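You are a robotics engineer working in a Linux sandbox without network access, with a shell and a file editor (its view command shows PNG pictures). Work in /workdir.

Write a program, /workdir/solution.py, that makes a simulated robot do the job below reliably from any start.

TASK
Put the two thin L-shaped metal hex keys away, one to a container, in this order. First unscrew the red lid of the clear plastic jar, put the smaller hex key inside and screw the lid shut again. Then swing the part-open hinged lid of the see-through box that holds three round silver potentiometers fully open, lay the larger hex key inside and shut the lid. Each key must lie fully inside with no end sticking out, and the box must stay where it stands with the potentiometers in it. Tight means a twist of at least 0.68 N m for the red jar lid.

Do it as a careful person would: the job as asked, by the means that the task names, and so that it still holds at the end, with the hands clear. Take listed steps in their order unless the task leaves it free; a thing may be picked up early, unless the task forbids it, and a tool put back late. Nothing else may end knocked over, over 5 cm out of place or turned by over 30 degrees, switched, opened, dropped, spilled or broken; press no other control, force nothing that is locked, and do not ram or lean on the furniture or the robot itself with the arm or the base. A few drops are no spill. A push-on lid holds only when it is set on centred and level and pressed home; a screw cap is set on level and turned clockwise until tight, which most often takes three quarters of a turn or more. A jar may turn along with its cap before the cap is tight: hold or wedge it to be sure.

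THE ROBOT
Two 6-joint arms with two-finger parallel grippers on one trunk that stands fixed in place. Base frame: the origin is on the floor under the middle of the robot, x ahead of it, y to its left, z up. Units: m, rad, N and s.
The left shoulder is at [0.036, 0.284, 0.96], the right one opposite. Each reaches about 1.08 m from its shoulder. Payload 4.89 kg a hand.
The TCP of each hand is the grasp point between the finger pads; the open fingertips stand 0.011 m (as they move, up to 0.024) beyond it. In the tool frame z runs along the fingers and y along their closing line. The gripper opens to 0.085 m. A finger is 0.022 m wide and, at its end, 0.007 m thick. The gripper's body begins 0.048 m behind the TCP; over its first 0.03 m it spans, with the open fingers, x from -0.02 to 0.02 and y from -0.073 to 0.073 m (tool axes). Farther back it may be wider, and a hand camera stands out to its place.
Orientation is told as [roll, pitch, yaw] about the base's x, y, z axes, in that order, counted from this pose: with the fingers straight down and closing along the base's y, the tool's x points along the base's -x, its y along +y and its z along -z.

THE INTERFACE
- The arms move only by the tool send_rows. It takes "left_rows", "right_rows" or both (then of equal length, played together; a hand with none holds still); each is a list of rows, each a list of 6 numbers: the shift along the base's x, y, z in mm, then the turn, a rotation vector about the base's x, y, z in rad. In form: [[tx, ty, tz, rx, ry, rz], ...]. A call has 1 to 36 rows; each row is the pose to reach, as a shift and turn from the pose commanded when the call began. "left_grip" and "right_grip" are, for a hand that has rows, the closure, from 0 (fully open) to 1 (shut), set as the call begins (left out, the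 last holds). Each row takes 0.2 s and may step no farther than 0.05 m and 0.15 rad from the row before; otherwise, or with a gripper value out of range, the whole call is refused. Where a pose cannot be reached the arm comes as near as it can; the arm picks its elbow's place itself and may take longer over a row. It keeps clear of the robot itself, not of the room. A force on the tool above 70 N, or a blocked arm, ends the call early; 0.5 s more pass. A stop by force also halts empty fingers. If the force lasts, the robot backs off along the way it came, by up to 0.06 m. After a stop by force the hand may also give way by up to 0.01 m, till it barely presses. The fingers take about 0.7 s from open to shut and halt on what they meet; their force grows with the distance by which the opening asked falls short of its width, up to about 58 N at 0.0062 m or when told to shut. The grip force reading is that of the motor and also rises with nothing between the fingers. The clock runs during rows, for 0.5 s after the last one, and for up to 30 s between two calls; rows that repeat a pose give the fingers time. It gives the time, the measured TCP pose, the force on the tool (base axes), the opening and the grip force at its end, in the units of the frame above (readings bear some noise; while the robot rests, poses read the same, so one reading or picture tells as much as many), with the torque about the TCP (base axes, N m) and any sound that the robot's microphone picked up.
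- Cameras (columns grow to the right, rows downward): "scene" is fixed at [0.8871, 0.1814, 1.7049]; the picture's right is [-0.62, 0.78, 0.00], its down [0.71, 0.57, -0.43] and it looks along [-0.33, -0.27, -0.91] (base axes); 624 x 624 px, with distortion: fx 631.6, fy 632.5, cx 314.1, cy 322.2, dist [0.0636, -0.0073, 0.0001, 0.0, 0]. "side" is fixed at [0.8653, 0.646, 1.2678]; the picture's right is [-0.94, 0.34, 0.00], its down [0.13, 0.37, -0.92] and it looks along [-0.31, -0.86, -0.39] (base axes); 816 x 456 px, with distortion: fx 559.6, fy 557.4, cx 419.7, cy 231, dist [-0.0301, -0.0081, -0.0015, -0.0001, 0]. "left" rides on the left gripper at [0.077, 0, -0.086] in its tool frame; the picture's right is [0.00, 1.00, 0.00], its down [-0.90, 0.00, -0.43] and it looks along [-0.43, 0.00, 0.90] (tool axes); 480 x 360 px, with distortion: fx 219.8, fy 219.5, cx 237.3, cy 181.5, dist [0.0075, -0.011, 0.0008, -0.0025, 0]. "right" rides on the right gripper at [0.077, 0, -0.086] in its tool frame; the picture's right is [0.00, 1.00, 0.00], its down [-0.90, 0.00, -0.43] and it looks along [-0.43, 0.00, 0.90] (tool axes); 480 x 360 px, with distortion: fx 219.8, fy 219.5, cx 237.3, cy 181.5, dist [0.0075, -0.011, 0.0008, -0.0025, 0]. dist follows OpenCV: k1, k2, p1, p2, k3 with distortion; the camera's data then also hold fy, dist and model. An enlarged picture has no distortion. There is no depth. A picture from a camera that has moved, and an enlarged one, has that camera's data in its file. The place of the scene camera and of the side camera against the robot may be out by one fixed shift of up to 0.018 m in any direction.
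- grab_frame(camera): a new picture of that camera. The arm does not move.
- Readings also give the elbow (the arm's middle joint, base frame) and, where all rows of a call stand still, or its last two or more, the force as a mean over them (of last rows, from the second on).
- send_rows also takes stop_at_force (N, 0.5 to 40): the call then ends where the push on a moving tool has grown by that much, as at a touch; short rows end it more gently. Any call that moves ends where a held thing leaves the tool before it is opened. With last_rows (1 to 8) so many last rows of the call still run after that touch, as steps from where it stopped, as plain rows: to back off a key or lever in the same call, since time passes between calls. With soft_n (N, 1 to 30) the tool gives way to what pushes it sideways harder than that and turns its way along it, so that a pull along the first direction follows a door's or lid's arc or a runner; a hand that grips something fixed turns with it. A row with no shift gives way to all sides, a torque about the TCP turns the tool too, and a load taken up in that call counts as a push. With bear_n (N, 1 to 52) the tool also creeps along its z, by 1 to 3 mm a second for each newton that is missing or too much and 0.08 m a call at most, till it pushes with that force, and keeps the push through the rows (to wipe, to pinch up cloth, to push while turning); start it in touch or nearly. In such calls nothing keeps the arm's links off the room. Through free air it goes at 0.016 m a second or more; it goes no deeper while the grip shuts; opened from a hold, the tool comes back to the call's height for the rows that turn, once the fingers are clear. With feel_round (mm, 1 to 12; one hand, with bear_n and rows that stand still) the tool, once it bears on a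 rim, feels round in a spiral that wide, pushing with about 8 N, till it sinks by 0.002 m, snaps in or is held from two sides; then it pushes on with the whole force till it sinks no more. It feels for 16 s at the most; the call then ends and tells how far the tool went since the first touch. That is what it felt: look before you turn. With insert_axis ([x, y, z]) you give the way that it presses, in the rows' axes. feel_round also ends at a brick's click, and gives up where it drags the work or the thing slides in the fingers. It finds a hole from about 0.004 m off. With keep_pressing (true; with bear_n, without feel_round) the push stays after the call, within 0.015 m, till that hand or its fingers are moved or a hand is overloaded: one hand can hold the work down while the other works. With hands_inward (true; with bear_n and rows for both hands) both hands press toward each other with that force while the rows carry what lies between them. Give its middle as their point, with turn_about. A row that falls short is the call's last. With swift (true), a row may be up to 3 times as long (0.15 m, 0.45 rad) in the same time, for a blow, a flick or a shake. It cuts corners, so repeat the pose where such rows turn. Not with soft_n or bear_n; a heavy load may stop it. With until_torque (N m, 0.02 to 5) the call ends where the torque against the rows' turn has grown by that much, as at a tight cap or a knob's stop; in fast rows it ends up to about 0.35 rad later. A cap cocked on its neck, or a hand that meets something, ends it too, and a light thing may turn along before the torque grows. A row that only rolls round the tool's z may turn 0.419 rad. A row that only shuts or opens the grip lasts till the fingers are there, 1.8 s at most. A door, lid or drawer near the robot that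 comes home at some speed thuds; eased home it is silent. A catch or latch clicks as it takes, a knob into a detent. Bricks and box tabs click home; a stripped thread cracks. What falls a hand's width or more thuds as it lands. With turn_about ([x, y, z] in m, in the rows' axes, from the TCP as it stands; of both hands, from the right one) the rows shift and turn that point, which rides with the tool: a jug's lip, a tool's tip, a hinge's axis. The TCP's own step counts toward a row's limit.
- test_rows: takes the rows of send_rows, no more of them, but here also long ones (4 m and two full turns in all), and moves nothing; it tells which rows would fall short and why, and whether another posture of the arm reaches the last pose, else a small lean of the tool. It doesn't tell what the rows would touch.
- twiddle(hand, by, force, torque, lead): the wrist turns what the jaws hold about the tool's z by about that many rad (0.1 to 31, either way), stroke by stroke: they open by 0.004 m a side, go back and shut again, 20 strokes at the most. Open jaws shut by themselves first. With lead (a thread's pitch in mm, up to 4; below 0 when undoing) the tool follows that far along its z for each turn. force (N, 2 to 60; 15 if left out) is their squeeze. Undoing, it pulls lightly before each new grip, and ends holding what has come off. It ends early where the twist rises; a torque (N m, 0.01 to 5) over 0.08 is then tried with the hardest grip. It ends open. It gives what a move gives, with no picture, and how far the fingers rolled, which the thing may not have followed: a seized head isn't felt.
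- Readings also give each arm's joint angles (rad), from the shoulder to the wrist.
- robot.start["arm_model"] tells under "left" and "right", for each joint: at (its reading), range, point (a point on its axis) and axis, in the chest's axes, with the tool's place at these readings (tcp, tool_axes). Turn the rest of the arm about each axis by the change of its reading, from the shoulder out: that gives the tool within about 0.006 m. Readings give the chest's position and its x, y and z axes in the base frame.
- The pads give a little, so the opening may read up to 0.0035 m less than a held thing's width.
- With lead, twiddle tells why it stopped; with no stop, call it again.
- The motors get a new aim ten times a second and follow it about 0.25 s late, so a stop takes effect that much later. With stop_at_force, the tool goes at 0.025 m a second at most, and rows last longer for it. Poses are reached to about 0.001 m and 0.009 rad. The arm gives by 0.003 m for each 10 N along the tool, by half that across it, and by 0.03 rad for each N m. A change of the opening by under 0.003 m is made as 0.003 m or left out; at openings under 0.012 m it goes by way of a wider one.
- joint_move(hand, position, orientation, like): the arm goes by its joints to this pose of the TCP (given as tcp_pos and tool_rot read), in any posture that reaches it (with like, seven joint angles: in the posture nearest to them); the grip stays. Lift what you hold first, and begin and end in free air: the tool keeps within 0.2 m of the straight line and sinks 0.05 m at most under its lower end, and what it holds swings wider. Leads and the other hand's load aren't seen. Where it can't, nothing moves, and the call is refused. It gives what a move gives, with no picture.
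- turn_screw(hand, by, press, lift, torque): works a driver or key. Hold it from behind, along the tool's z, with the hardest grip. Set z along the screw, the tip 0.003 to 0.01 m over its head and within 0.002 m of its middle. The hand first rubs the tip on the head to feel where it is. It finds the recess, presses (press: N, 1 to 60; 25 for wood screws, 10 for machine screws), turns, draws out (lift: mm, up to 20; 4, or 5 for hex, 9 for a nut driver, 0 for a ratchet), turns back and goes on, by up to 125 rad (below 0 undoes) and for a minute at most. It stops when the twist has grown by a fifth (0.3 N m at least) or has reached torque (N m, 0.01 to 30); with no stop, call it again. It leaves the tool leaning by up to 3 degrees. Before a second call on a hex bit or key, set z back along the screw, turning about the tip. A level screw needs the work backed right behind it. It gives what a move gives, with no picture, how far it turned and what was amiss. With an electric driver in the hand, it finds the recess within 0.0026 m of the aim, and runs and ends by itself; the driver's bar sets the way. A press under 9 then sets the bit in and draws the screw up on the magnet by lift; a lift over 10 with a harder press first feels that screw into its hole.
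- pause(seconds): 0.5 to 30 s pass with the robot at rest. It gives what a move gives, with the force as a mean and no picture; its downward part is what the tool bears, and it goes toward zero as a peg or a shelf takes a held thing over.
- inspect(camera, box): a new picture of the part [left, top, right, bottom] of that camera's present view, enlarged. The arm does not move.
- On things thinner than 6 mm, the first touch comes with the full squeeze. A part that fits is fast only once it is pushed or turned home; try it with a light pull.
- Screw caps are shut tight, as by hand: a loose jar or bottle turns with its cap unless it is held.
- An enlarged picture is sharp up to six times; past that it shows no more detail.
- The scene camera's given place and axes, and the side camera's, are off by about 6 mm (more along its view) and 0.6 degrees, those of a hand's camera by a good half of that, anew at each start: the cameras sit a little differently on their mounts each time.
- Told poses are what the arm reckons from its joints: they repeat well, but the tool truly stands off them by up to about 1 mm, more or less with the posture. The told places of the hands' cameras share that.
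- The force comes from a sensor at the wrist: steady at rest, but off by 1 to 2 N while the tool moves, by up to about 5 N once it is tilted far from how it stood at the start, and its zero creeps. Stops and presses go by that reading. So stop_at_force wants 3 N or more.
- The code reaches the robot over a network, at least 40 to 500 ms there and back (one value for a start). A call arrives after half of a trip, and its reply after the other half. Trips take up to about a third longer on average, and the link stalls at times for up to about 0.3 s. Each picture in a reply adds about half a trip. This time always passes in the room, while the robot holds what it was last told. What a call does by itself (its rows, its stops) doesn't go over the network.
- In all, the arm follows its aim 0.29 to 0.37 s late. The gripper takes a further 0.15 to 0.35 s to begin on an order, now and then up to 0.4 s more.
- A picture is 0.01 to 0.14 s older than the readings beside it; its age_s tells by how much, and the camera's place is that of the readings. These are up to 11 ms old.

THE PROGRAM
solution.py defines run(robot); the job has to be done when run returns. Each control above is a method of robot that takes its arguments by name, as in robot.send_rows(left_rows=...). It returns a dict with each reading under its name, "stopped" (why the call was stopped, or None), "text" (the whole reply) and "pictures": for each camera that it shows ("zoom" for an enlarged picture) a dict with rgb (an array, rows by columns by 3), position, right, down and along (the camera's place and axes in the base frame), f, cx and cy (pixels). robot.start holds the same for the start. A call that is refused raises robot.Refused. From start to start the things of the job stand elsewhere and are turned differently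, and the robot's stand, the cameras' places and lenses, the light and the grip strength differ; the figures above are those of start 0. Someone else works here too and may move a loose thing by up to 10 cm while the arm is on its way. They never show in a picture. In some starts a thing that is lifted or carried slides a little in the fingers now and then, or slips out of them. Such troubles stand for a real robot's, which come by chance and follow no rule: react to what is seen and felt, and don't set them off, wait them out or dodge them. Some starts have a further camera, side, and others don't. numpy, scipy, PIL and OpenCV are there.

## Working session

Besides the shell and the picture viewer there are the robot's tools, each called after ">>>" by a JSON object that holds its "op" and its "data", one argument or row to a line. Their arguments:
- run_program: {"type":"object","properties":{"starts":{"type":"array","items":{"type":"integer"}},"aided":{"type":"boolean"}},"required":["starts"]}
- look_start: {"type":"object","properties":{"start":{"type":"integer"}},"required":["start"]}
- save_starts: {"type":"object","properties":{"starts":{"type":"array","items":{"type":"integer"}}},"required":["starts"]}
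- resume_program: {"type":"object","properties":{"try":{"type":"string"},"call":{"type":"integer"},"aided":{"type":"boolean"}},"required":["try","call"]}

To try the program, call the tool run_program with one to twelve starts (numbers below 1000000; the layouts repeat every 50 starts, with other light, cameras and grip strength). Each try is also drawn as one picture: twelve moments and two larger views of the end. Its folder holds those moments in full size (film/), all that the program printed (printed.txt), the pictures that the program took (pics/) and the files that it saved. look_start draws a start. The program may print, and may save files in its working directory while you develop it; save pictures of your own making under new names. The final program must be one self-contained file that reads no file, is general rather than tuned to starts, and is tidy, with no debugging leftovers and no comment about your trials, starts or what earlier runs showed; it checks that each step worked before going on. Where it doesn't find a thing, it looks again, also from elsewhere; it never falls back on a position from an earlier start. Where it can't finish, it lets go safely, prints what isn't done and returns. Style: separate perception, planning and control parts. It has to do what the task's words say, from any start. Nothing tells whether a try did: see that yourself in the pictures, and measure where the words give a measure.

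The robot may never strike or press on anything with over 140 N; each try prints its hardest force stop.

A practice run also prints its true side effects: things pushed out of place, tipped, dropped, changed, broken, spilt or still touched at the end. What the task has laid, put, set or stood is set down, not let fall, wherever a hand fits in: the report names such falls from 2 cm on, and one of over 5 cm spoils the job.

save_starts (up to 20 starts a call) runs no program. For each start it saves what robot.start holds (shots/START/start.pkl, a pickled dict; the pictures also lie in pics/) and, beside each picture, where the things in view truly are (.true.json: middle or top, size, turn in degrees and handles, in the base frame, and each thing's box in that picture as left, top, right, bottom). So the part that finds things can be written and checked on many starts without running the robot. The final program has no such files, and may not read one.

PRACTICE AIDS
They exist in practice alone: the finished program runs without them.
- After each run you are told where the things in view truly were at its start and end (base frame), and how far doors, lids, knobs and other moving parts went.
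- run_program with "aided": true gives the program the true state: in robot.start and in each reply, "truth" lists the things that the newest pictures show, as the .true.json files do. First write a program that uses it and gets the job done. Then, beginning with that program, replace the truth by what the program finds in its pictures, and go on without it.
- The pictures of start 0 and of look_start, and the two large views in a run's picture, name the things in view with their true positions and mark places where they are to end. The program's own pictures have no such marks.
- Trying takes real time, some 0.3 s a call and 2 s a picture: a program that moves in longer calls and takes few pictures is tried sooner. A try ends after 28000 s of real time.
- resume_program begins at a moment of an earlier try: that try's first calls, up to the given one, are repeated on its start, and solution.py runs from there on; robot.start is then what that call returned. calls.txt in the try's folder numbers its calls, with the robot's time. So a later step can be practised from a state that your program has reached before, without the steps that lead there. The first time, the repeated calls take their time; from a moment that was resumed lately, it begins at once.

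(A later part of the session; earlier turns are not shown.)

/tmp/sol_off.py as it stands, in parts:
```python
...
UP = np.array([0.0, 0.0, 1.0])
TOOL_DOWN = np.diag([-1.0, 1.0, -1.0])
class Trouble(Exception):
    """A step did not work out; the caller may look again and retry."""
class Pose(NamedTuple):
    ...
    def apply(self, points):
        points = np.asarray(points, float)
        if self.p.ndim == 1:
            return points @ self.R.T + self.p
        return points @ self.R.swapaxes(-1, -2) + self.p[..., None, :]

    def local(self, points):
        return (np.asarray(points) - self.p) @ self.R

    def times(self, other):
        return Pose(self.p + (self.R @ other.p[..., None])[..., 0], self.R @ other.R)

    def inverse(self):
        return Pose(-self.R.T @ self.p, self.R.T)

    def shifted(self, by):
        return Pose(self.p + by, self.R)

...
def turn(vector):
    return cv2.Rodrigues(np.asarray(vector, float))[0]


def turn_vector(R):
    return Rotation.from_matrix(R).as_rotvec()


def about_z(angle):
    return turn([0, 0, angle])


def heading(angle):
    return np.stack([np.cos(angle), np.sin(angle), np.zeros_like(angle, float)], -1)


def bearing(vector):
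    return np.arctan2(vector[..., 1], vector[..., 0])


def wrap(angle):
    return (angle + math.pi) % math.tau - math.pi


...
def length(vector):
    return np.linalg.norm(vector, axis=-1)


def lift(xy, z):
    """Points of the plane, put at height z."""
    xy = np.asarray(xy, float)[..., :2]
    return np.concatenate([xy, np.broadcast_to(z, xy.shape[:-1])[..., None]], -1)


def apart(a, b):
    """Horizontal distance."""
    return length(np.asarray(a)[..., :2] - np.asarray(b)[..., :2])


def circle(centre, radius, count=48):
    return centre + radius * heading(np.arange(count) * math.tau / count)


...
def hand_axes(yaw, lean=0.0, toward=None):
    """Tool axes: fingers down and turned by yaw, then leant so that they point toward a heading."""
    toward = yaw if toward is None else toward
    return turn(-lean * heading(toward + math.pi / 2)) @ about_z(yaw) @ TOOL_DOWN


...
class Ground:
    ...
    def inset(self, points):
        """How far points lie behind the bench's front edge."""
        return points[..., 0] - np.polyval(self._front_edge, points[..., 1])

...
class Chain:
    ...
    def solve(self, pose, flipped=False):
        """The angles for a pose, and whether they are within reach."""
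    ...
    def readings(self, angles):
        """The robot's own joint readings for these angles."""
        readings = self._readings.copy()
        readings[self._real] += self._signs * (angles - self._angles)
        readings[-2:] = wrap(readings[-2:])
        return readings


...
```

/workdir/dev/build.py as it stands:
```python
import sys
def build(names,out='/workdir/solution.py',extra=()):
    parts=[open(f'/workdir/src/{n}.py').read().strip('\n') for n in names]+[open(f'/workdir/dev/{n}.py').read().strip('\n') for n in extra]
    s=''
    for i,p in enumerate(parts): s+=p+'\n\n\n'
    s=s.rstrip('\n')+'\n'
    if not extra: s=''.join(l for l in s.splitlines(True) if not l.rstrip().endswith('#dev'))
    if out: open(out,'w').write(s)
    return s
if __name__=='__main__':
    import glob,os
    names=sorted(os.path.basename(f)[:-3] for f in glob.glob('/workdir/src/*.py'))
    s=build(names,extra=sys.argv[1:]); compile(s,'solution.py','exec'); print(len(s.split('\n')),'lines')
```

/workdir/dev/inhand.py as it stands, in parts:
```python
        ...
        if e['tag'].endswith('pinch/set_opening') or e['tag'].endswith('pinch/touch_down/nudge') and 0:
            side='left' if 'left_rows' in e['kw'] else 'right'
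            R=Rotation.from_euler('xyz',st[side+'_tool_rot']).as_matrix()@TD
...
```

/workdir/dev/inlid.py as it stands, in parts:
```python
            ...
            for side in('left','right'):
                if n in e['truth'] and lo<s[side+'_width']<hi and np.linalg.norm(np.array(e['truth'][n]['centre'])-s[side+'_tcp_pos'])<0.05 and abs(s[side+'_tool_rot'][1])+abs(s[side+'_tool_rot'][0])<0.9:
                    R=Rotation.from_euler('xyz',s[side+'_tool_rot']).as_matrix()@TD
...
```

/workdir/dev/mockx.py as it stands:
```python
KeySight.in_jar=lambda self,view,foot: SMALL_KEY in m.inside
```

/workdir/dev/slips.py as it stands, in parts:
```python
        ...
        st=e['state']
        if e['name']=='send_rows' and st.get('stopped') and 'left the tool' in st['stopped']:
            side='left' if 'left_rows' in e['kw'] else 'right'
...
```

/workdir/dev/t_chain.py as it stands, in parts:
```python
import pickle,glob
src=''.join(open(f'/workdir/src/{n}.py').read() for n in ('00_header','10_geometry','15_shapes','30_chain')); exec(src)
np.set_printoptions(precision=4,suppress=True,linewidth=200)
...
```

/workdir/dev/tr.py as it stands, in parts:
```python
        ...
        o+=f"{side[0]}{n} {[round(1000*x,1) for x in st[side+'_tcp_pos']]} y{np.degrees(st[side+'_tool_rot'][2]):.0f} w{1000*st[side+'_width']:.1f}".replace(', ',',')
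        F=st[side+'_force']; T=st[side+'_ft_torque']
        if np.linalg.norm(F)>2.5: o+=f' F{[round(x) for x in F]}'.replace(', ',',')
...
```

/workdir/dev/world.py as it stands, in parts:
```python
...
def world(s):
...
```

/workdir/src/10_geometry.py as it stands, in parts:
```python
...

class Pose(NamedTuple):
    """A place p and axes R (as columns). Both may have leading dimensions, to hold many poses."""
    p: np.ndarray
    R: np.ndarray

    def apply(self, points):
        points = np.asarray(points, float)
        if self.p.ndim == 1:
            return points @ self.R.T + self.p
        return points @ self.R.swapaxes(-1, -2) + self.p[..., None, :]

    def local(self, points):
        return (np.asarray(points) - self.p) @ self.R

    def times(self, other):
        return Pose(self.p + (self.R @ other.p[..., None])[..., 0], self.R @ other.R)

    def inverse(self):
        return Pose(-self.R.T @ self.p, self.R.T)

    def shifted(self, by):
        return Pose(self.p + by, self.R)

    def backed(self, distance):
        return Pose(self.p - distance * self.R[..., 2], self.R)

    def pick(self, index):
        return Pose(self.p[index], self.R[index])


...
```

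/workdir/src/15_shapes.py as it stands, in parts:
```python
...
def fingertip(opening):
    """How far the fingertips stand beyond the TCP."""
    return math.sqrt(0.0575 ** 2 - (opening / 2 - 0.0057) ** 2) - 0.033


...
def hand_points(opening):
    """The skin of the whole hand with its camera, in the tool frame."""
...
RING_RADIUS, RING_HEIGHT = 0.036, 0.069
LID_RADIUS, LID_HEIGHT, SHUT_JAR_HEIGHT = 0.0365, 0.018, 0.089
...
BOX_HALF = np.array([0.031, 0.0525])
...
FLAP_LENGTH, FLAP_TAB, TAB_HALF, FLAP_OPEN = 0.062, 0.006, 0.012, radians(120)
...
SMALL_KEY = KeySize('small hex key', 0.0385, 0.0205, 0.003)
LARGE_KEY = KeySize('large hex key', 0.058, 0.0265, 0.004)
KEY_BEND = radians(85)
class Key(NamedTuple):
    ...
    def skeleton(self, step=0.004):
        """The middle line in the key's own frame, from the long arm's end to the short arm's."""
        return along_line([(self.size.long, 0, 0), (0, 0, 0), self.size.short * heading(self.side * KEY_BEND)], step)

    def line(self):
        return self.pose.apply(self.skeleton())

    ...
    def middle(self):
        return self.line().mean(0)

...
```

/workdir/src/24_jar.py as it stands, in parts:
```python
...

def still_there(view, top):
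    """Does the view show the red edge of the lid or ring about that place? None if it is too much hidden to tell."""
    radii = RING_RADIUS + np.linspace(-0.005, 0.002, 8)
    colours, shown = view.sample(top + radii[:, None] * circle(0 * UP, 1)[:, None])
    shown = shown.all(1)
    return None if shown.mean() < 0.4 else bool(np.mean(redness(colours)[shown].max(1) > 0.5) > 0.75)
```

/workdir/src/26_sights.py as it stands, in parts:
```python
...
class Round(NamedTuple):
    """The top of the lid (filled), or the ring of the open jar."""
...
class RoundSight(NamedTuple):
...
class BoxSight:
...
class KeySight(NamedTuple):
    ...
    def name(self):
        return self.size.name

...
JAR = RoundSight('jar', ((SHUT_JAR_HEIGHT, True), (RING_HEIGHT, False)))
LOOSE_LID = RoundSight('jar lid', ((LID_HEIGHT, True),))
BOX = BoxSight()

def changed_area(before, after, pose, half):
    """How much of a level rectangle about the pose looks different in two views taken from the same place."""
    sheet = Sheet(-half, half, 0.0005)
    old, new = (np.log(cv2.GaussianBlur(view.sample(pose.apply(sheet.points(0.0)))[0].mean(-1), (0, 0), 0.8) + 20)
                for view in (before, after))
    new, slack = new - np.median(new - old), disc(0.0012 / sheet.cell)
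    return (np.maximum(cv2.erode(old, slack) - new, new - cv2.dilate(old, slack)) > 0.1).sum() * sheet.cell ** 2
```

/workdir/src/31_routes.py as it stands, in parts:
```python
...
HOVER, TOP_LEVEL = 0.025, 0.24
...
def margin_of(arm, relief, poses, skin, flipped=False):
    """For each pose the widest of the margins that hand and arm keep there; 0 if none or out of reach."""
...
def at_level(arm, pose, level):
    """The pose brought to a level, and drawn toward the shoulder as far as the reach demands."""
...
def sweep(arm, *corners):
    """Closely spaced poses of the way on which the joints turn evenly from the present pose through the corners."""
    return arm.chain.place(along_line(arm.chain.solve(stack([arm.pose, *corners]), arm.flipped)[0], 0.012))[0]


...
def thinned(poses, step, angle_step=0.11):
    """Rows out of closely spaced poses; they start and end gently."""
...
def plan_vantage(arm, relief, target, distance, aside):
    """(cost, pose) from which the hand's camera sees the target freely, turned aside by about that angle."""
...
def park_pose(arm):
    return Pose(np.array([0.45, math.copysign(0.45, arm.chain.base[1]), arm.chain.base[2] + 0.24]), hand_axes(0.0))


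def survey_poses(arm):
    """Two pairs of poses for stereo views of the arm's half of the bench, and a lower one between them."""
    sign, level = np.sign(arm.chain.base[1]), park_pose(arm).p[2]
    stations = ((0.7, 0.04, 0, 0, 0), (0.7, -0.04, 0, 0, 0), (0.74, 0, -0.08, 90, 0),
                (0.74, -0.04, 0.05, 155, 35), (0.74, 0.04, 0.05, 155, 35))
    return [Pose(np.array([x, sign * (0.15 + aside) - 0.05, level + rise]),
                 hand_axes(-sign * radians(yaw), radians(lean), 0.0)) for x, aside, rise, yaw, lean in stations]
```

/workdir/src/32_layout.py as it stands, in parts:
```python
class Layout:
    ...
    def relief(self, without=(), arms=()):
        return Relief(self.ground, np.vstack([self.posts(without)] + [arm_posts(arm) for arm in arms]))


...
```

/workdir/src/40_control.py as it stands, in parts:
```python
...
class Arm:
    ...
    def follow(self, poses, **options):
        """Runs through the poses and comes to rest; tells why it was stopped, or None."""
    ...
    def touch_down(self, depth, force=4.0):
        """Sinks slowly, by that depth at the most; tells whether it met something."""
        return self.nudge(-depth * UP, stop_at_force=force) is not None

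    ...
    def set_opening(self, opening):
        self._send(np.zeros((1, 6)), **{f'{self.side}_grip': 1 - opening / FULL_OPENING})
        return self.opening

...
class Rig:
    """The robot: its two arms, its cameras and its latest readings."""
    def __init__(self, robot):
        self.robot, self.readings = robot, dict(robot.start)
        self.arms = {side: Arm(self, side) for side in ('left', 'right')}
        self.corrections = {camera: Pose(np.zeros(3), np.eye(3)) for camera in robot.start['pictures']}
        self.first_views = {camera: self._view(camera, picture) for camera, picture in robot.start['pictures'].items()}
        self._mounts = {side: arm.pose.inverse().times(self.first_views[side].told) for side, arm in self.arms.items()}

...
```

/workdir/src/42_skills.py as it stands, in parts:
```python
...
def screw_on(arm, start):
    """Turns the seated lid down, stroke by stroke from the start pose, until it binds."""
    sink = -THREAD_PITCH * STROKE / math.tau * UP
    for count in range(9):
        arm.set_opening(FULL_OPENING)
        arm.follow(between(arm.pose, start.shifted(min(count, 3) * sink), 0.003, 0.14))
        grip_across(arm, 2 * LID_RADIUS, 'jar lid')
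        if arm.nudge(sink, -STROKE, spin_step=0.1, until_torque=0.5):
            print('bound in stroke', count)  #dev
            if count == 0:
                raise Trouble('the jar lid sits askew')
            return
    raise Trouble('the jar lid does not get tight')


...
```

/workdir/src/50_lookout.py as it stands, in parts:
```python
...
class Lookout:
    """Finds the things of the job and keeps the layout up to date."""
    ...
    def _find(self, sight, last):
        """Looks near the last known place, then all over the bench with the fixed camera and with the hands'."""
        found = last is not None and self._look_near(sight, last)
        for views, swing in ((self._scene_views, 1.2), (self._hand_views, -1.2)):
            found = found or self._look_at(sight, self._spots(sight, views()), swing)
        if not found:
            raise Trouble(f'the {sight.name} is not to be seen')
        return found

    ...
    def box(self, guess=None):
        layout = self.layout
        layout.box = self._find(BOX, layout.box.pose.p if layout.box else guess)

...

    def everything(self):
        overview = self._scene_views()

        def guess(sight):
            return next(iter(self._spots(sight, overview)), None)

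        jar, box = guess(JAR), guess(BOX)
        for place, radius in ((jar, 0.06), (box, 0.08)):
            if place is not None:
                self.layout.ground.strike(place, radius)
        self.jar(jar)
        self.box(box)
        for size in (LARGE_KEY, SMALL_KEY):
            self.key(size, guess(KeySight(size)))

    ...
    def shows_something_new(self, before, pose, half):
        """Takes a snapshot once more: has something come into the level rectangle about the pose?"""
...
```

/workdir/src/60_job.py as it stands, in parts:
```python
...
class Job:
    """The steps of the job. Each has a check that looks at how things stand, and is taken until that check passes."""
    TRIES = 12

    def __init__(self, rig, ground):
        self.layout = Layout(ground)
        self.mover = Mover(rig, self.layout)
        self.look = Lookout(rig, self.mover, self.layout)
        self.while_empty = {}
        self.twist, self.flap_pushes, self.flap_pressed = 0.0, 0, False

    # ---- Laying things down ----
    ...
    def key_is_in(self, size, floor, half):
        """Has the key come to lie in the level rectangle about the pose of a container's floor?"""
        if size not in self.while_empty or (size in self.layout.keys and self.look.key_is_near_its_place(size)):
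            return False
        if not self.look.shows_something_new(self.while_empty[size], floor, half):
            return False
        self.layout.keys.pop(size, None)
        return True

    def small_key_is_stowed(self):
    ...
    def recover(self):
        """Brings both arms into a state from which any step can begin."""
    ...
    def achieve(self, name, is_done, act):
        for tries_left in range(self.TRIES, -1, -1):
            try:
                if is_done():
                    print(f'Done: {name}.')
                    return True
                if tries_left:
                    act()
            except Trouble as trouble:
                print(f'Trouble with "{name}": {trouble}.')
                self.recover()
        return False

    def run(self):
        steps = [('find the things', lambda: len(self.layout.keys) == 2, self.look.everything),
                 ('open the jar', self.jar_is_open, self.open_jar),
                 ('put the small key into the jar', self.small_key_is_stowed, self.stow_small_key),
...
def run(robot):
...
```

```bash
cd /workdir && python - <<'E'
def sub(f,a,b,n=1):
    s=open(f'/workdir/src/{f}.py').read(); assert a in s,(f,a); open(f'/workdir/src/{f}.py','w').write(s.replace(a,b,n))
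sub('10_geometry','''class Pose(NamedTuple):''','''class Missing(Trouble):
    """A thing is not to be seen anywhere."""


class Pose(NamedTuple):''')
sub('50_lookout',"raise Trouble(f'the {sight.name} is not to be seen')","raise Missing(f'the {sight.name} is not to be seen')")
sub('50_lookout','''    def everything(self):''','''    def key_is_anywhere(self, size):
        try:
            return bool(self.key(size))
        except Missing:
            return False

    def everything(self):''')
sub('60_job','''        if not self.look.shows_something_new(self.while_empty[size], floor, half):
            return False
        self.layout.keys.pop(size, None)
        return True
''','''        if self.look.shows_something_new(self.while_empty[size], floor, half):
            self.layout.keys.pop(size, None)
            return True
        was_let_in = size not in self.layout.keys
        return was_let_in and not self.look.key_is_anywhere(size)
''')
sub('60_job','''        for tries_left in range(self.TRIES, -1, -1):
''','''        searches = 0
        for tries_left in range(self.TRIES, -1, -1):
''')
sub('60_job','''                self.recover()
        return False
''','''                self.recover()
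                searches += isinstance(trouble, Missing)
                if searches == self.SEARCHES:
                    break
        return False
''')
sub('60_job','    TRIES = 12\n','    TRIES, SEARCHES = 12, 3\n')
E
cat > dev/mock.py <<'E'
# kinematic stand-in for the robot and the sights: tests planners and control flow offline
exec(open('/workdir/dev/world.py').read())
import traceback,builtins
SLIP=float(os.environ.get('SLIP',0)); MOVE=os.environ.get('MOVE'); VERB=os.environ.get('V')
class Mock:
    class Refused(Exception): pass
    def __init__(s,n):
        rig,s.T=world(n%50); s.start=rig.robot.start; s.r={k:v for k,v in s.start.items() if k!='pictures'}; s.rng=np.random.default_rng(n)
        s.P={k:a.pose for k,a in rig.arms.items()}; s.chain={k:a.chain for k,a in rig.arms.items()}; s.w={'left':0.085,'right':0.085}; s.held={'left':None,'right':None}
        T=s.T; T.lid=T.jar+SHUT_JAR_HEIGHT*UP; s.turned=4.7; s.n=0; s.tq=0; s.inside={}; s.rows=0; s.move_at=s.rng.integers(15,100) if MOVE else -1; s.carry=[]
    def out(s,stopped=None):
        s.n+=1
        for k,p in s.P.items():
            s.r[k+'_tcp_pos']=p.p; s.r[k+'_tool_rot']=Rotation.from_matrix(p.R@TOOL_DOWN).as_euler('xyz'); s.r[k+'_width']=s.w[k]; s.r[k+'_ft_torque']=[0,0,s.tq]
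        return {**s.r,'stopped':stopped,'text':''}
    def joint_move(s,hand,position,orientation,like):
        s.P[hand]=Pose(np.array(position),Rotation.from_euler('xyz',orientation).as_matrix()@TOOL_DOWN); return s.out()
    def fall(s,size,scatter=0):
        T=s.T; key=T.keys.pop(size)
        for _ in range(50):
            d=lift(s.rng.normal(size=2)*scatter,0.0); m=key.middle+d
            if apart(m,T.jar)<0.03 or (abs(T.box.pose.local(m)[:2])<BOX_HALF).all(): s.inside[size]=key; s.drop=key.middle[2]-0.86; return
            floor=T.lid[2] if T.lid is not None and not T.jar_covered and apart(m,T.lid)<LID_RADIUS else 0.86
            k2=key._replace(pose=Pose(lift(key.pose.p+d,floor+size.thick/2),about_z(bearing(key.pose.R[:,0])+s.rng.normal()*scatter*30)))
            if not scatter or T.relief().room(k2.line()+0.004*UP,0.002)>0: break
        T.keys[size]=k2
    def move_jar(s):
        T=s.T
        for _ in range(200):
            d=s.rng.uniform(0.05,0.1)*heading(s.rng.uniform(0,7)); c=T.jar+d
            if T.ground.inset(c)>0.06 and T.relief(('jar',)).room(circle(c+0.02*UP*0,0.04)+0.0151*UP*0+0.0105*UP,0.01)>0 and all(apart(p.p,c)>0.1 or p.p[2]>1.0 for p in s.P.values()):
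                if T.jar_covered: T.lid=T.lid+d
                T.jar=c; print('MOVED',s.n,c.round(3)); return
    def send_rows(s,**kw):
        k='left' if 'left_rows' in kw else 'right'; rows=np.array(kw[k+'_rows']); T=s.T; p0=s.P[k]; stopped=None; s.rows+=len(rows)
        if 0<s.move_at<=s.n and len(rows)>8 and 'jar' not in s.held.values() and not any(a.flipped and apart(a.pose.p,T.jar)<0.06 for a in JOB[0].mover.arms): s.move_jar(); s.move_at=-1
        assert 1<=len(rows)<=36,len(rows)
        R=[turn(r[3:]) for r in np.vstack([np.zeros(6),rows])]
        assert length(np.diff(np.vstack([np.zeros(3),rows[:,:3]]),axis=0)).max()<=50
        for a,b in zip(R,R[1:]):
            v=turn_vector(b@a.T); assert length(v)<=0.15 or (length(np.cross(v,p0.R[:,2]))<0.003 and length(v)<0.419),v
        if k+'_grip' in kw:
            w=(1-kw[k+'_grip'])*0.085; h=s.held[k]
            if w>s.w[k] and h:
                s.held[k]=None; s.tq=0
                if isinstance(h,tuple) and isinstance(h[0],KeySize): s.fall(h[0])
            elif w<s.w[k]:
                if p0.R[2,2]>-0.5 and apart(p0.p,T.jar)<0.008: w=0.0796; s.held[k]='jar'
                elif length(p0.p-T.lid)<0.008: w=0.073; s.held[k]=('lid',T.lid-p0.p)
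                elif w==0:
                    for size,key in T.keys.items():
                        q=p0.local(key.pose.apply(key.skeleton(0.001)))
                        if ((abs(q[:,0])<0.011)&(abs(q[:,1])<s.w[k]/2)&(q[:,2]<fingertip(0.003)+0.001)&(q[:,2]>-0.01)).any():
                            ways=[key.pose.R@heading(a) for a in(0.,KEY_BEND)]; sk=min((wrap(2*(bearing(p0.R[:,1])+math.pi/2-bearing(x)))/2 for x in ways),key=abs)
                            c=key.line()[abs(p0.local(key.line())[:,:2]).sum(1).argmin()]
                            kp=Pose(c+about_z(sk)@(key.pose.p-c),about_z(sk)@key.pose.R)
                            w=size.thick; s.held[k]=(size,p0.inverse().times(kp))
            s.w[k]=w
        h=s.held[k]; iskey=isinstance(h,tuple) and isinstance(h[0],KeySize)
        slip=s.rng.integers(len(rows)) if iskey and len(rows)>8 and 'stop_at_force' not in kw and s.rng.random()<SLIP*(0.2 if p0.inverse().times(T.keys[h[0]].pose).R[2,0]**2>0.3 else 1) else -1
        rel=T.relief(('flap','jar' if 'jar' in s.held.values() or apart(p0.p,T.jar)<0.075 else '','lid',*T.keys)); skin=hand_points(s.w[k]); worst=1
        for i,r in enumerate(rows):
            p=Pose(p0.p+r[:3]/1000,turn(r[3:])@p0.R); pts=p.apply(skin)
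            if 'stop_at_force' in kw:
                low=pts[:,2].min(); floor=0.86
                if h and h[0]=='lid': low=p.p[2]+h[1][2]-LID_HEIGHT; floor=0.86+(0.0735 if apart(p.p,T.jar)<0.01 else 0)
                elif apart(p.p,T.box.pose.p)<0.04 and not h and T.box.angle<0.1: floor=0.898
                elif T.lid is not None and not T.jar_covered and s.w[k]<0.03:
                    on=apart(pts,T.lid)<LID_RADIUS
                    if on.any() and pts[on,2].min()<T.lid[2]: low,floor=pts[on,2].min(),T.lid[2]
                if low<floor and r[2]<0: p=p.shifted((floor-low)*UP); stopped='touch'
            else:
                room=min(rel.room(np.vstack([pts]+([p.times(h[1]).apply(T.keys[h[0]].skeleton())] if iskey else [])),0.0),pts[:,2].min()-0.859); worst=min(worst,room)
            if not s.chain[k].solve(p,JOB[0].mover.arms[k=='right'].flipped if JOB else False)[1] and JOB: print('UNREACH',s.n,p.p.round(3))
            if h and h[0]=='lid' and apart(p.p,T.jar)<0.01 and p.p[2]<0.96:
                d=-turn_vector(p.R@s.P[k].R.T)[2]; s.turned=max(0,s.turned+d); s.tq=max(0,(s.turned-4.7)*20)*(d>=0)
                if 'until_torque' in kw and s.tq>0.5: stopped='tight'; s.turned=4.72
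            s.P[k]=p
            if iskey: T.keys[h[0]]=T.keys[h[0]]._replace(pose=p.times(h[1])); s.carry.append((h[0].name[0],*T.keys[h[0]].middle))
            if i==slip: s.fall(h[0],0.015); s.held[k]=h=None; s.w[k]=0.0; stopped='left the tool'
            if stopped: break
        if worst<0: print('BUMP',s.n,round(worst,3),[f.name for f in traceback.extract_stack()][-9:-4])
        if h and h[0]=='lid': T.lid=p.p+h[1]
        if VERB: builtins.print(s.n,k,len(rows),(1000*p.p).round(0),round(1000*s.w[k]),stopped or '',[f.name for f in traceback.extract_stack()][-9:-3])
        return s.out(stopped)
PF=Job.push_flap; JI=Job.__init__; JOB=[]
def ji(self,*a): JI(self,*a); JOB[:]=[self]
Job.__init__=ji
class FV:
    def __init__(s,c): s.camera=c
def patch(m):
    T=m.T; g=globals(); JOB.clear()
    def sv(rig):
        for arm in rig.arms.values():
            arm.set_opening(0.02)
            for pose in [park_pose(arm)]+survey_poses(arm)+[park_pose(arm)]: arm.follow(thinned(sweep(arm,pose),0.04))
        return T.ground
    m.pics=0
    def cu(self,c,*a): m.pics+=1; return FV(c)
    g['survey']=sv; Rig.close_up=cu
    def truth(sight):
        if sight is JAR: return Round(T.lid,True) if T.jar_covered else Round(T.jar+RING_HEIGHT*UP,False)
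        if sight is LOOSE_LID: return None if T.jar_covered else Round(T.lid,True)
        if sight is BOX: return T.box
        return T.keys.get(sight.size)
    def place(f): return f.centre if isinstance(f,Round) else f.pose.p if isinstance(f,Box) else f.middle
    def spots(self,sight,views): f=truth(sight); return [] if f is None else [lift(place(f),0.86)]
    def measure(sight,view,p,layout): f=truth(sight); return f if f is not None and apart(place(f),p)<0.025 else None
    RoundSight.measure=BoxSight.measure=KeySight.measure=measure
    g['still_there']=lambda view,top: bool(min(apart(top,T.jar),apart(top,T.lid))<0.005)
    g['changed_area']=lambda a,b,pose,half: 4e-4*((LARGE_KEY if half is BOX_HALF else SMALL_KEY) in m.inside)
    def pf(self,arm,poses):
        PF(self,arm,poses); T.box=T.box._replace(angle=FLAP_OPEN if poses[-1].p[0]>poses[0].p[0] else 0.0)
    Job.push_flap=pf; Lookout._spots=spots
if __name__=='__main__':
  for n in (map(int,sys.argv[1:]) if sys.argv[1:] else range(50)):
    m=Mock(n); patch(m); t=time.time(); lines=[]
    print=lambda *a: (lines.append(' '.join(map(str,a))),VERB and builtins.print(*a))
    try: run(m); res=''
    except Exception as e: res=traceback.format_exc()[-700:]
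    builtins.print(n,m.n,'calls',m.pics,'pics',m.rows,'rows %.0fs'%(time.time()-t),len(m.inside),res,[l[:110] for l in lines if any(w in l for w in('rouble','ot done','BUMP','UNREACH','MOVED')) and 'left the tool' not in l][:6] or '',flush=True)
E
rm dev/mockx.py; sed -i "s/    if not extra: s=/    if not extra and out: s=/" dev/build.py; V=1 python -u dev/mock.py 0 2>&1 | cut -c1-190 | tail -110
```

```text
0 left 1 [ 523.  203. 1163.] 20  ['<module>', 'run', 'sv', 'set_opening']
1 left 12 [ 450.  450. 1200.] 20  ['<module>', 'run', 'sv', 'follow']
2 left 16 [ 700.  140. 1200.] 20  ['<module>', 'run', 'sv', 'follow']
3 left 7 [ 700.   60. 1200.] 20  ['<module>', 'run', 'sv', 'follow']
4 left 20 [ 740.  100. 1120.] 20  ['<module>', 'run', 'sv', 'follow']
5 left 17 [ 740.   60. 1250.] 20  ['<module>', 'run', 'sv', 'follow']
6 left 7 [ 740.  140. 1250.] 20  ['<module>', 'run', 'sv', 'follow']
7 left 24 [ 522.  426. 1214.] 20  ['<module>', 'run', 'sv', 'follow']
8 left 8 [ 450.  450. 1200.] 20  ['<module>', 'run', 'sv', 'follow']
9 right 1 [ 583. -250. 1164.] 20  ['<module>', 'run', 'sv', 'set_opening']
10 right 11 [ 450. -450. 1200.] 20  ['<module>', 'run', 'sv', 'follow']
11 right 14 [ 700. -240. 1200.] 20  ['<module>', 'run', 'sv', 'follow']
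12 right 7 [ 700. -160. 1200.] 20  ['<module>', 'run', 'sv', 'follow']
13 right 20 [ 740. -200. 1120.] 20  ['<module>', 'run', 'sv', 'follow']
14 right 17 [ 740. -160. 1250.] 20  ['<module>', 'run', 'sv', 'follow']
15 right 7 [ 740. -240. 1250.] 20  ['<module>', 'run', 'sv', 'follow']
16 right 24 [ 518. -434. 1211.] 20  ['<module>', 'run', 'sv', 'follow']
17 right 8 [ 450. -450. 1200.] 20  ['<module>', 'run', 'sv', 'follow']
Trouble with "find the things": no free way for the right arm to [ 0.85  -0.16   1.079].
Trouble with "find the things": no free way for the right arm to [ 0.85  -0.16   1.079].
Trouble with "find the things": no free way for the right arm to [ 0.85  -0.16   1.079].
Trouble with "find the things": no free way for the right arm to [ 0.85  -0.16   1.079].
Trouble with "find the things": no free way for the right arm to [ 0.85  -0.16   1.079].
Trouble with "find the things": no free way for the right arm to [ 0.85  -0.16   1.079].
Trouble with "find the things": no free way for the right arm to [ 0.85  -0.16   1.079].
Trouble with "find the things": no free way for the right arm to [ 0.85  -0.16   1.079].
Trouble with "find the things": no free way for the right arm to [ 0.85  -0.16   1.079].
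Trouble with "find the things": no free way for the right arm to [ 0.85  -0.16   1.079].
Trouble with "find the things": no free way for the right arm to [ 0.85  -0.16   1.079].
Trouble with "find the things": no free way for the right arm to [ 0.85  -0.16   1.079].
Not done: find the things, open the jar, put the small key into the jar, screw the jar shut, open the box, lay the large key into the box, shut the box
Done: draw the hands back.
0 18 calls 48 pics 221 rows 3s 0  ['Trouble with "find the things": no free way for the right arm to [ 0.85  -0.16   1.079].', 'Trouble with "find the things": no free way for the right arm 
```

```bash
cd /workdir && cat > /tmp/t3.py <<'E'
exec(open('/workdir/dev/world.py').read())
rig,T=world(0)
for side in('right','left'):
  arm=rig.arms[side]
  for p in (park_pose(arm),Pose(np.array([0.85,-0.16,1.079]),hand_axes(0.3)),Pose(np.array([0.7,-0.3 if side=='right' else 0.3,1.1]),hand_axes(0.0)),Pose(np.array([0.8,-0.3 if side=='right' else 0.3,0.97]),hand_axes(0.0))):
    b=arm.chain.place(arm.chain.solve(p)[0])[1]
    print(side,p.p); print(np.c_[b,T.ground.inset(b)].round(2).T)
E
python /tmp/t3.py
```

```text
right [ 0.45   -0.45    1.1999]
[[-0.05  0.04  0.13  0.22  0.3   0.33  0.36  0.33  0.4   0.45  0.45  0.45]
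 [-0.37 -0.41 -0.45 -0.49 -0.53 -0.47 -0.41 -0.4  -0.43 -0.45 -0.45 -0.45]
 [ 1.37  1.39  1.41  1.42  1.44  1.44  1.44  1.44  1.44  1.47  1.42  1.37]
 [-0.69 -0.6  -0.51 -0.43 -0.34 -0.31 -0.28 -0.31 -0.24 -0.19 -0.19 -0.19]]
right [ 0.85  -0.16   1.079]
[[ 0.4   0.49  0.59  0.68  0.77  0.76  0.75  0.72  0.8   0.85  0.85  0.85]
 [-0.37 -0.35 -0.34 -0.32 -0.31 -0.24 -0.18 -0.18 -0.17 -0.16 -0.16 -0.16]
 [ 1.21  1.24  1.26  1.29  1.32  1.32  1.32  1.32  1.32  1.35  1.3   1.25]
 [-0.24 -0.15 -0.06  0.04  0.13  0.12  0.11  0.08  0.16  0.21  0.21  0.21]]
right [ 0.7 -0.3  1.1]
[[ 0.21  0.3   0.4   0.5   0.6   0.6   0.6   0.57  0.65  0.7   0.7   0.7 ]
 [-0.42 -0.43 -0.43 -0.43 -0.43 -0.36 -0.3  -0.3  -0.3  -0.3  -0.3  -0.3 ]
 [ 1.36  1.35  1.35  1.35  1.34  1.34  1.34  1.34  1.34  1.37  1.32  1.27]
 [-0.44 -0.34 -0.24 -0.14 -0.04 -0.04 -0.04 -0.07  0.01  0.06  0.06  0.06]]
right [ 0.8  -0.3   0.97]
[[ 0.32  0.41  0.51  0.6   0.7   0.7   0.7   0.67  0.75  0.8   0.8   0.8 ]
 [-0.42 -0.43 -0.43 -0.43 -0.43 -0.37 -0.3  -0.3  -0.3  -0.3  -0.3  -0.3 ]
 [ 1.3   1.28  1.26  1.23  1.21  1.21  1.21  1.21  1.21  1.24  1.19  1.14]
 [-0.33 -0.23 -0.14 -0.04  0.06  0.06  0.06  0.03  0.11  0.16  0.16  0.16]]
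left [0.45   0.45   1.1999]
[[-0.05  0.04  0.13  0.22  0.3   0.33  0.36  0.33  0.4   0.45  0.45  0.45]
 [ 0.37  0.41  0.45  0.49  0.53  0.47  0.41  0.4   0.43  0.45  0.45  0.45]
 [ 1.37  1.39  1.41  1.42  1.44  1.44  1.44  1.44  1.44  1.47  1.42  1.37]
 [-0.69 -0.6  -0.51 -0.43 -0.34 -0.31 -0.28 -0.31 -0.24 -0.19 -0.19 -0.19]]
left [ 0.85  -0.16   1.079]
[[ 0.41  0.48  0.56  0.64  0.72  0.69  0.66  0.63  0.7   0.75  0.75  0.75]
 [ 0.23  0.19  0.15  0.1   0.06  0.   -0.06 -0.04 -0.08 -0.1  -0.1  -0.1 ]
 [ 1.12  1.16  1.2   1.24  1.27  1.27  1.27  1.27  1.27  1.3   1.25  1.2 ]
 [-0.24 -0.16 -0.08  0.    0.08  0.05  0.02 -0.01  0.06  0.11  0.11  0.11]]
left [0.7 0.3 1.1]
[[ 0.21  0.3   0.4   0.5   0.6   0.6   0.6   0.57  0.65  0.7   0.7   0.7 ]
 [ 0.42  0.43  0.43  0.43  0.43  0.36  0.3   0.3   0.3   0.3   0.3   0.3 ]
 [ 1.36  1.35  1.35  1.35  1.34  1.34  1.34  1.34  1.34  1.37  1.32  1.27]
 [-0.44 -0.34 -0.24 -0.14 -0.04 -0.04 -0.04 -0.07  0.01  0.06  0.06  0.06]]
left [0.8  0.3  0.97]
[[ 0.32  0.41  0.51  0.6   0.7   0.7   0.7   0.67  0.75  0.8   0.8   0.8 ]
 [ 0.42  0.43  0.43  0.43  0.43  0.37  0.3   0.3   0.3   0.3   0.3   0.3 ]
 [ 1.3   1.28  1.26  1.23  1.21  1.21  1.21  1.21  1.21  1.24  1.19  1.14]
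 [-0.33 -0.23 -0.14 -0.04  0.06  0.06  0.06  0.03  0.11  0.16  0.16  0.16]]
```

```bash
cd /workdir && cat > /tmp/t3.py <<'E'
exec(open('/workdir/dev/world.py').read())
rig,T=world(0); arm=rig.arms['right']; P=park_pose(arm)
rig.readings['right_tcp_pos']=P.p; rig.readings['right_tool_rot']=[0,0,0]; rig.readings['right_width']=0.02
relief=T.relief(); cost,goal=plan_vantage(arm,relief,T.jar+0.079*UP,0.13,0.0); bench=0.86; start=arm.pose
vias = [at_level(arm, end, np.clip(end.p[2], bench + 0.14, bench + TOP_LEVEL)) for end in (start, goal)]
print([v.p for v in vias])
poses = sweep(arm, *vias, goal); print(margin_of(arm,relief,poses,hand_points(0.02),arm.flipped)); print(poses.p[::8])
E
python /tmp/t3.py
```

```text
[array([ 0.45, -0.45,  1.1 ]), array([ 0.8501, -0.1601,  1.0786])]
[0.016 0.016 0.016 0.016 0.016 0.016 0.016 0.016 0.016 0.016 0.016 0.016 0.016 0.016 0.016 0.016 0.016 0.016 0.016 0.016 0.016 0.016 0.016 0.016 0.016 0.016 0.016 0.016 0.016 0.016 0.016 0.016 0.016
 0.016 0.016 0.016 0.016 0.016 0.016 0.016 0.016 0.016 0.016 0.016 0.016 0.016 0.016 0.016 0.016 0.016 0.016 0.016 0.016 0.016 0.016 0.016 0.016 0.016 0.016 0.016 0.016 0.016 0.016 0.016 0.016 0.016
 0.016 0.016 0.016 0.016 0.016 0.016 0.016 0.016 0.016 0.016 0.    0.    0.    0.    0.    0.    0.    0.    0.    0.    0.    0.    0.    0.    0.    0.    0.    0.    0.    0.    0.    0.    0.
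 0.    0.    0.    0.    0.    0.016 0.016 0.016 0.016 0.016 0.016 0.016 0.016 0.016 0.016 0.016 0.016 0.016 0.016 0.016 0.016 0.016 0.016 0.016 0.016 0.016 0.016 0.016 0.016 0.016 0.016 0.016 0.016
 0.016 0.016 0.016 0.016 0.016 0.016 0.016 0.016 0.016 0.016 0.016 0.016 0.016 0.016 0.016 0.016 0.016 0.016 0.016 0.016 0.016 0.016 0.016 0.016 0.016 0.016 0.016 0.016 0.016 0.016 0.016 0.016 0.016
 0.016 0.016 0.016 0.016]
[[ 0.45   -0.45    1.1999]
 [ 0.4521 -0.451   1.1743]
 [ 0.4528 -0.4513  1.1485]
 [ 0.452  -0.4509  1.1227]
 [ 0.4532 -0.4497  1.1013]
 [ 0.4796 -0.4465  1.1113]
 [ 0.5064 -0.4416  1.1199]
 [ 0.5335 -0.4351  1.1271]
 [ 0.5608 -0.4268  1.1328]
 [ 0.5881 -0.4167  1.137 ]
 [ 0.6152 -0.4047  1.1398]
 [ 0.6419 -0.3909  1.1411]
 [ 0.6681 -0.3753  1.141 ]
 [ 0.6935 -0.3578  1.1394]
 [ 0.7181 -0.3386  1.1364]
 [ 0.7415 -0.3176  1.1321]
 [ 0.7637 -0.295   1.1264]
 [ 0.7844 -0.2708  1.1193]
 [ 0.8036 -0.245   1.111 ]
 [ 0.821  -0.2179  1.1014]
 [ 0.8365 -0.1896  1.0906]
 [ 0.8501 -0.1601  1.0786]]
```

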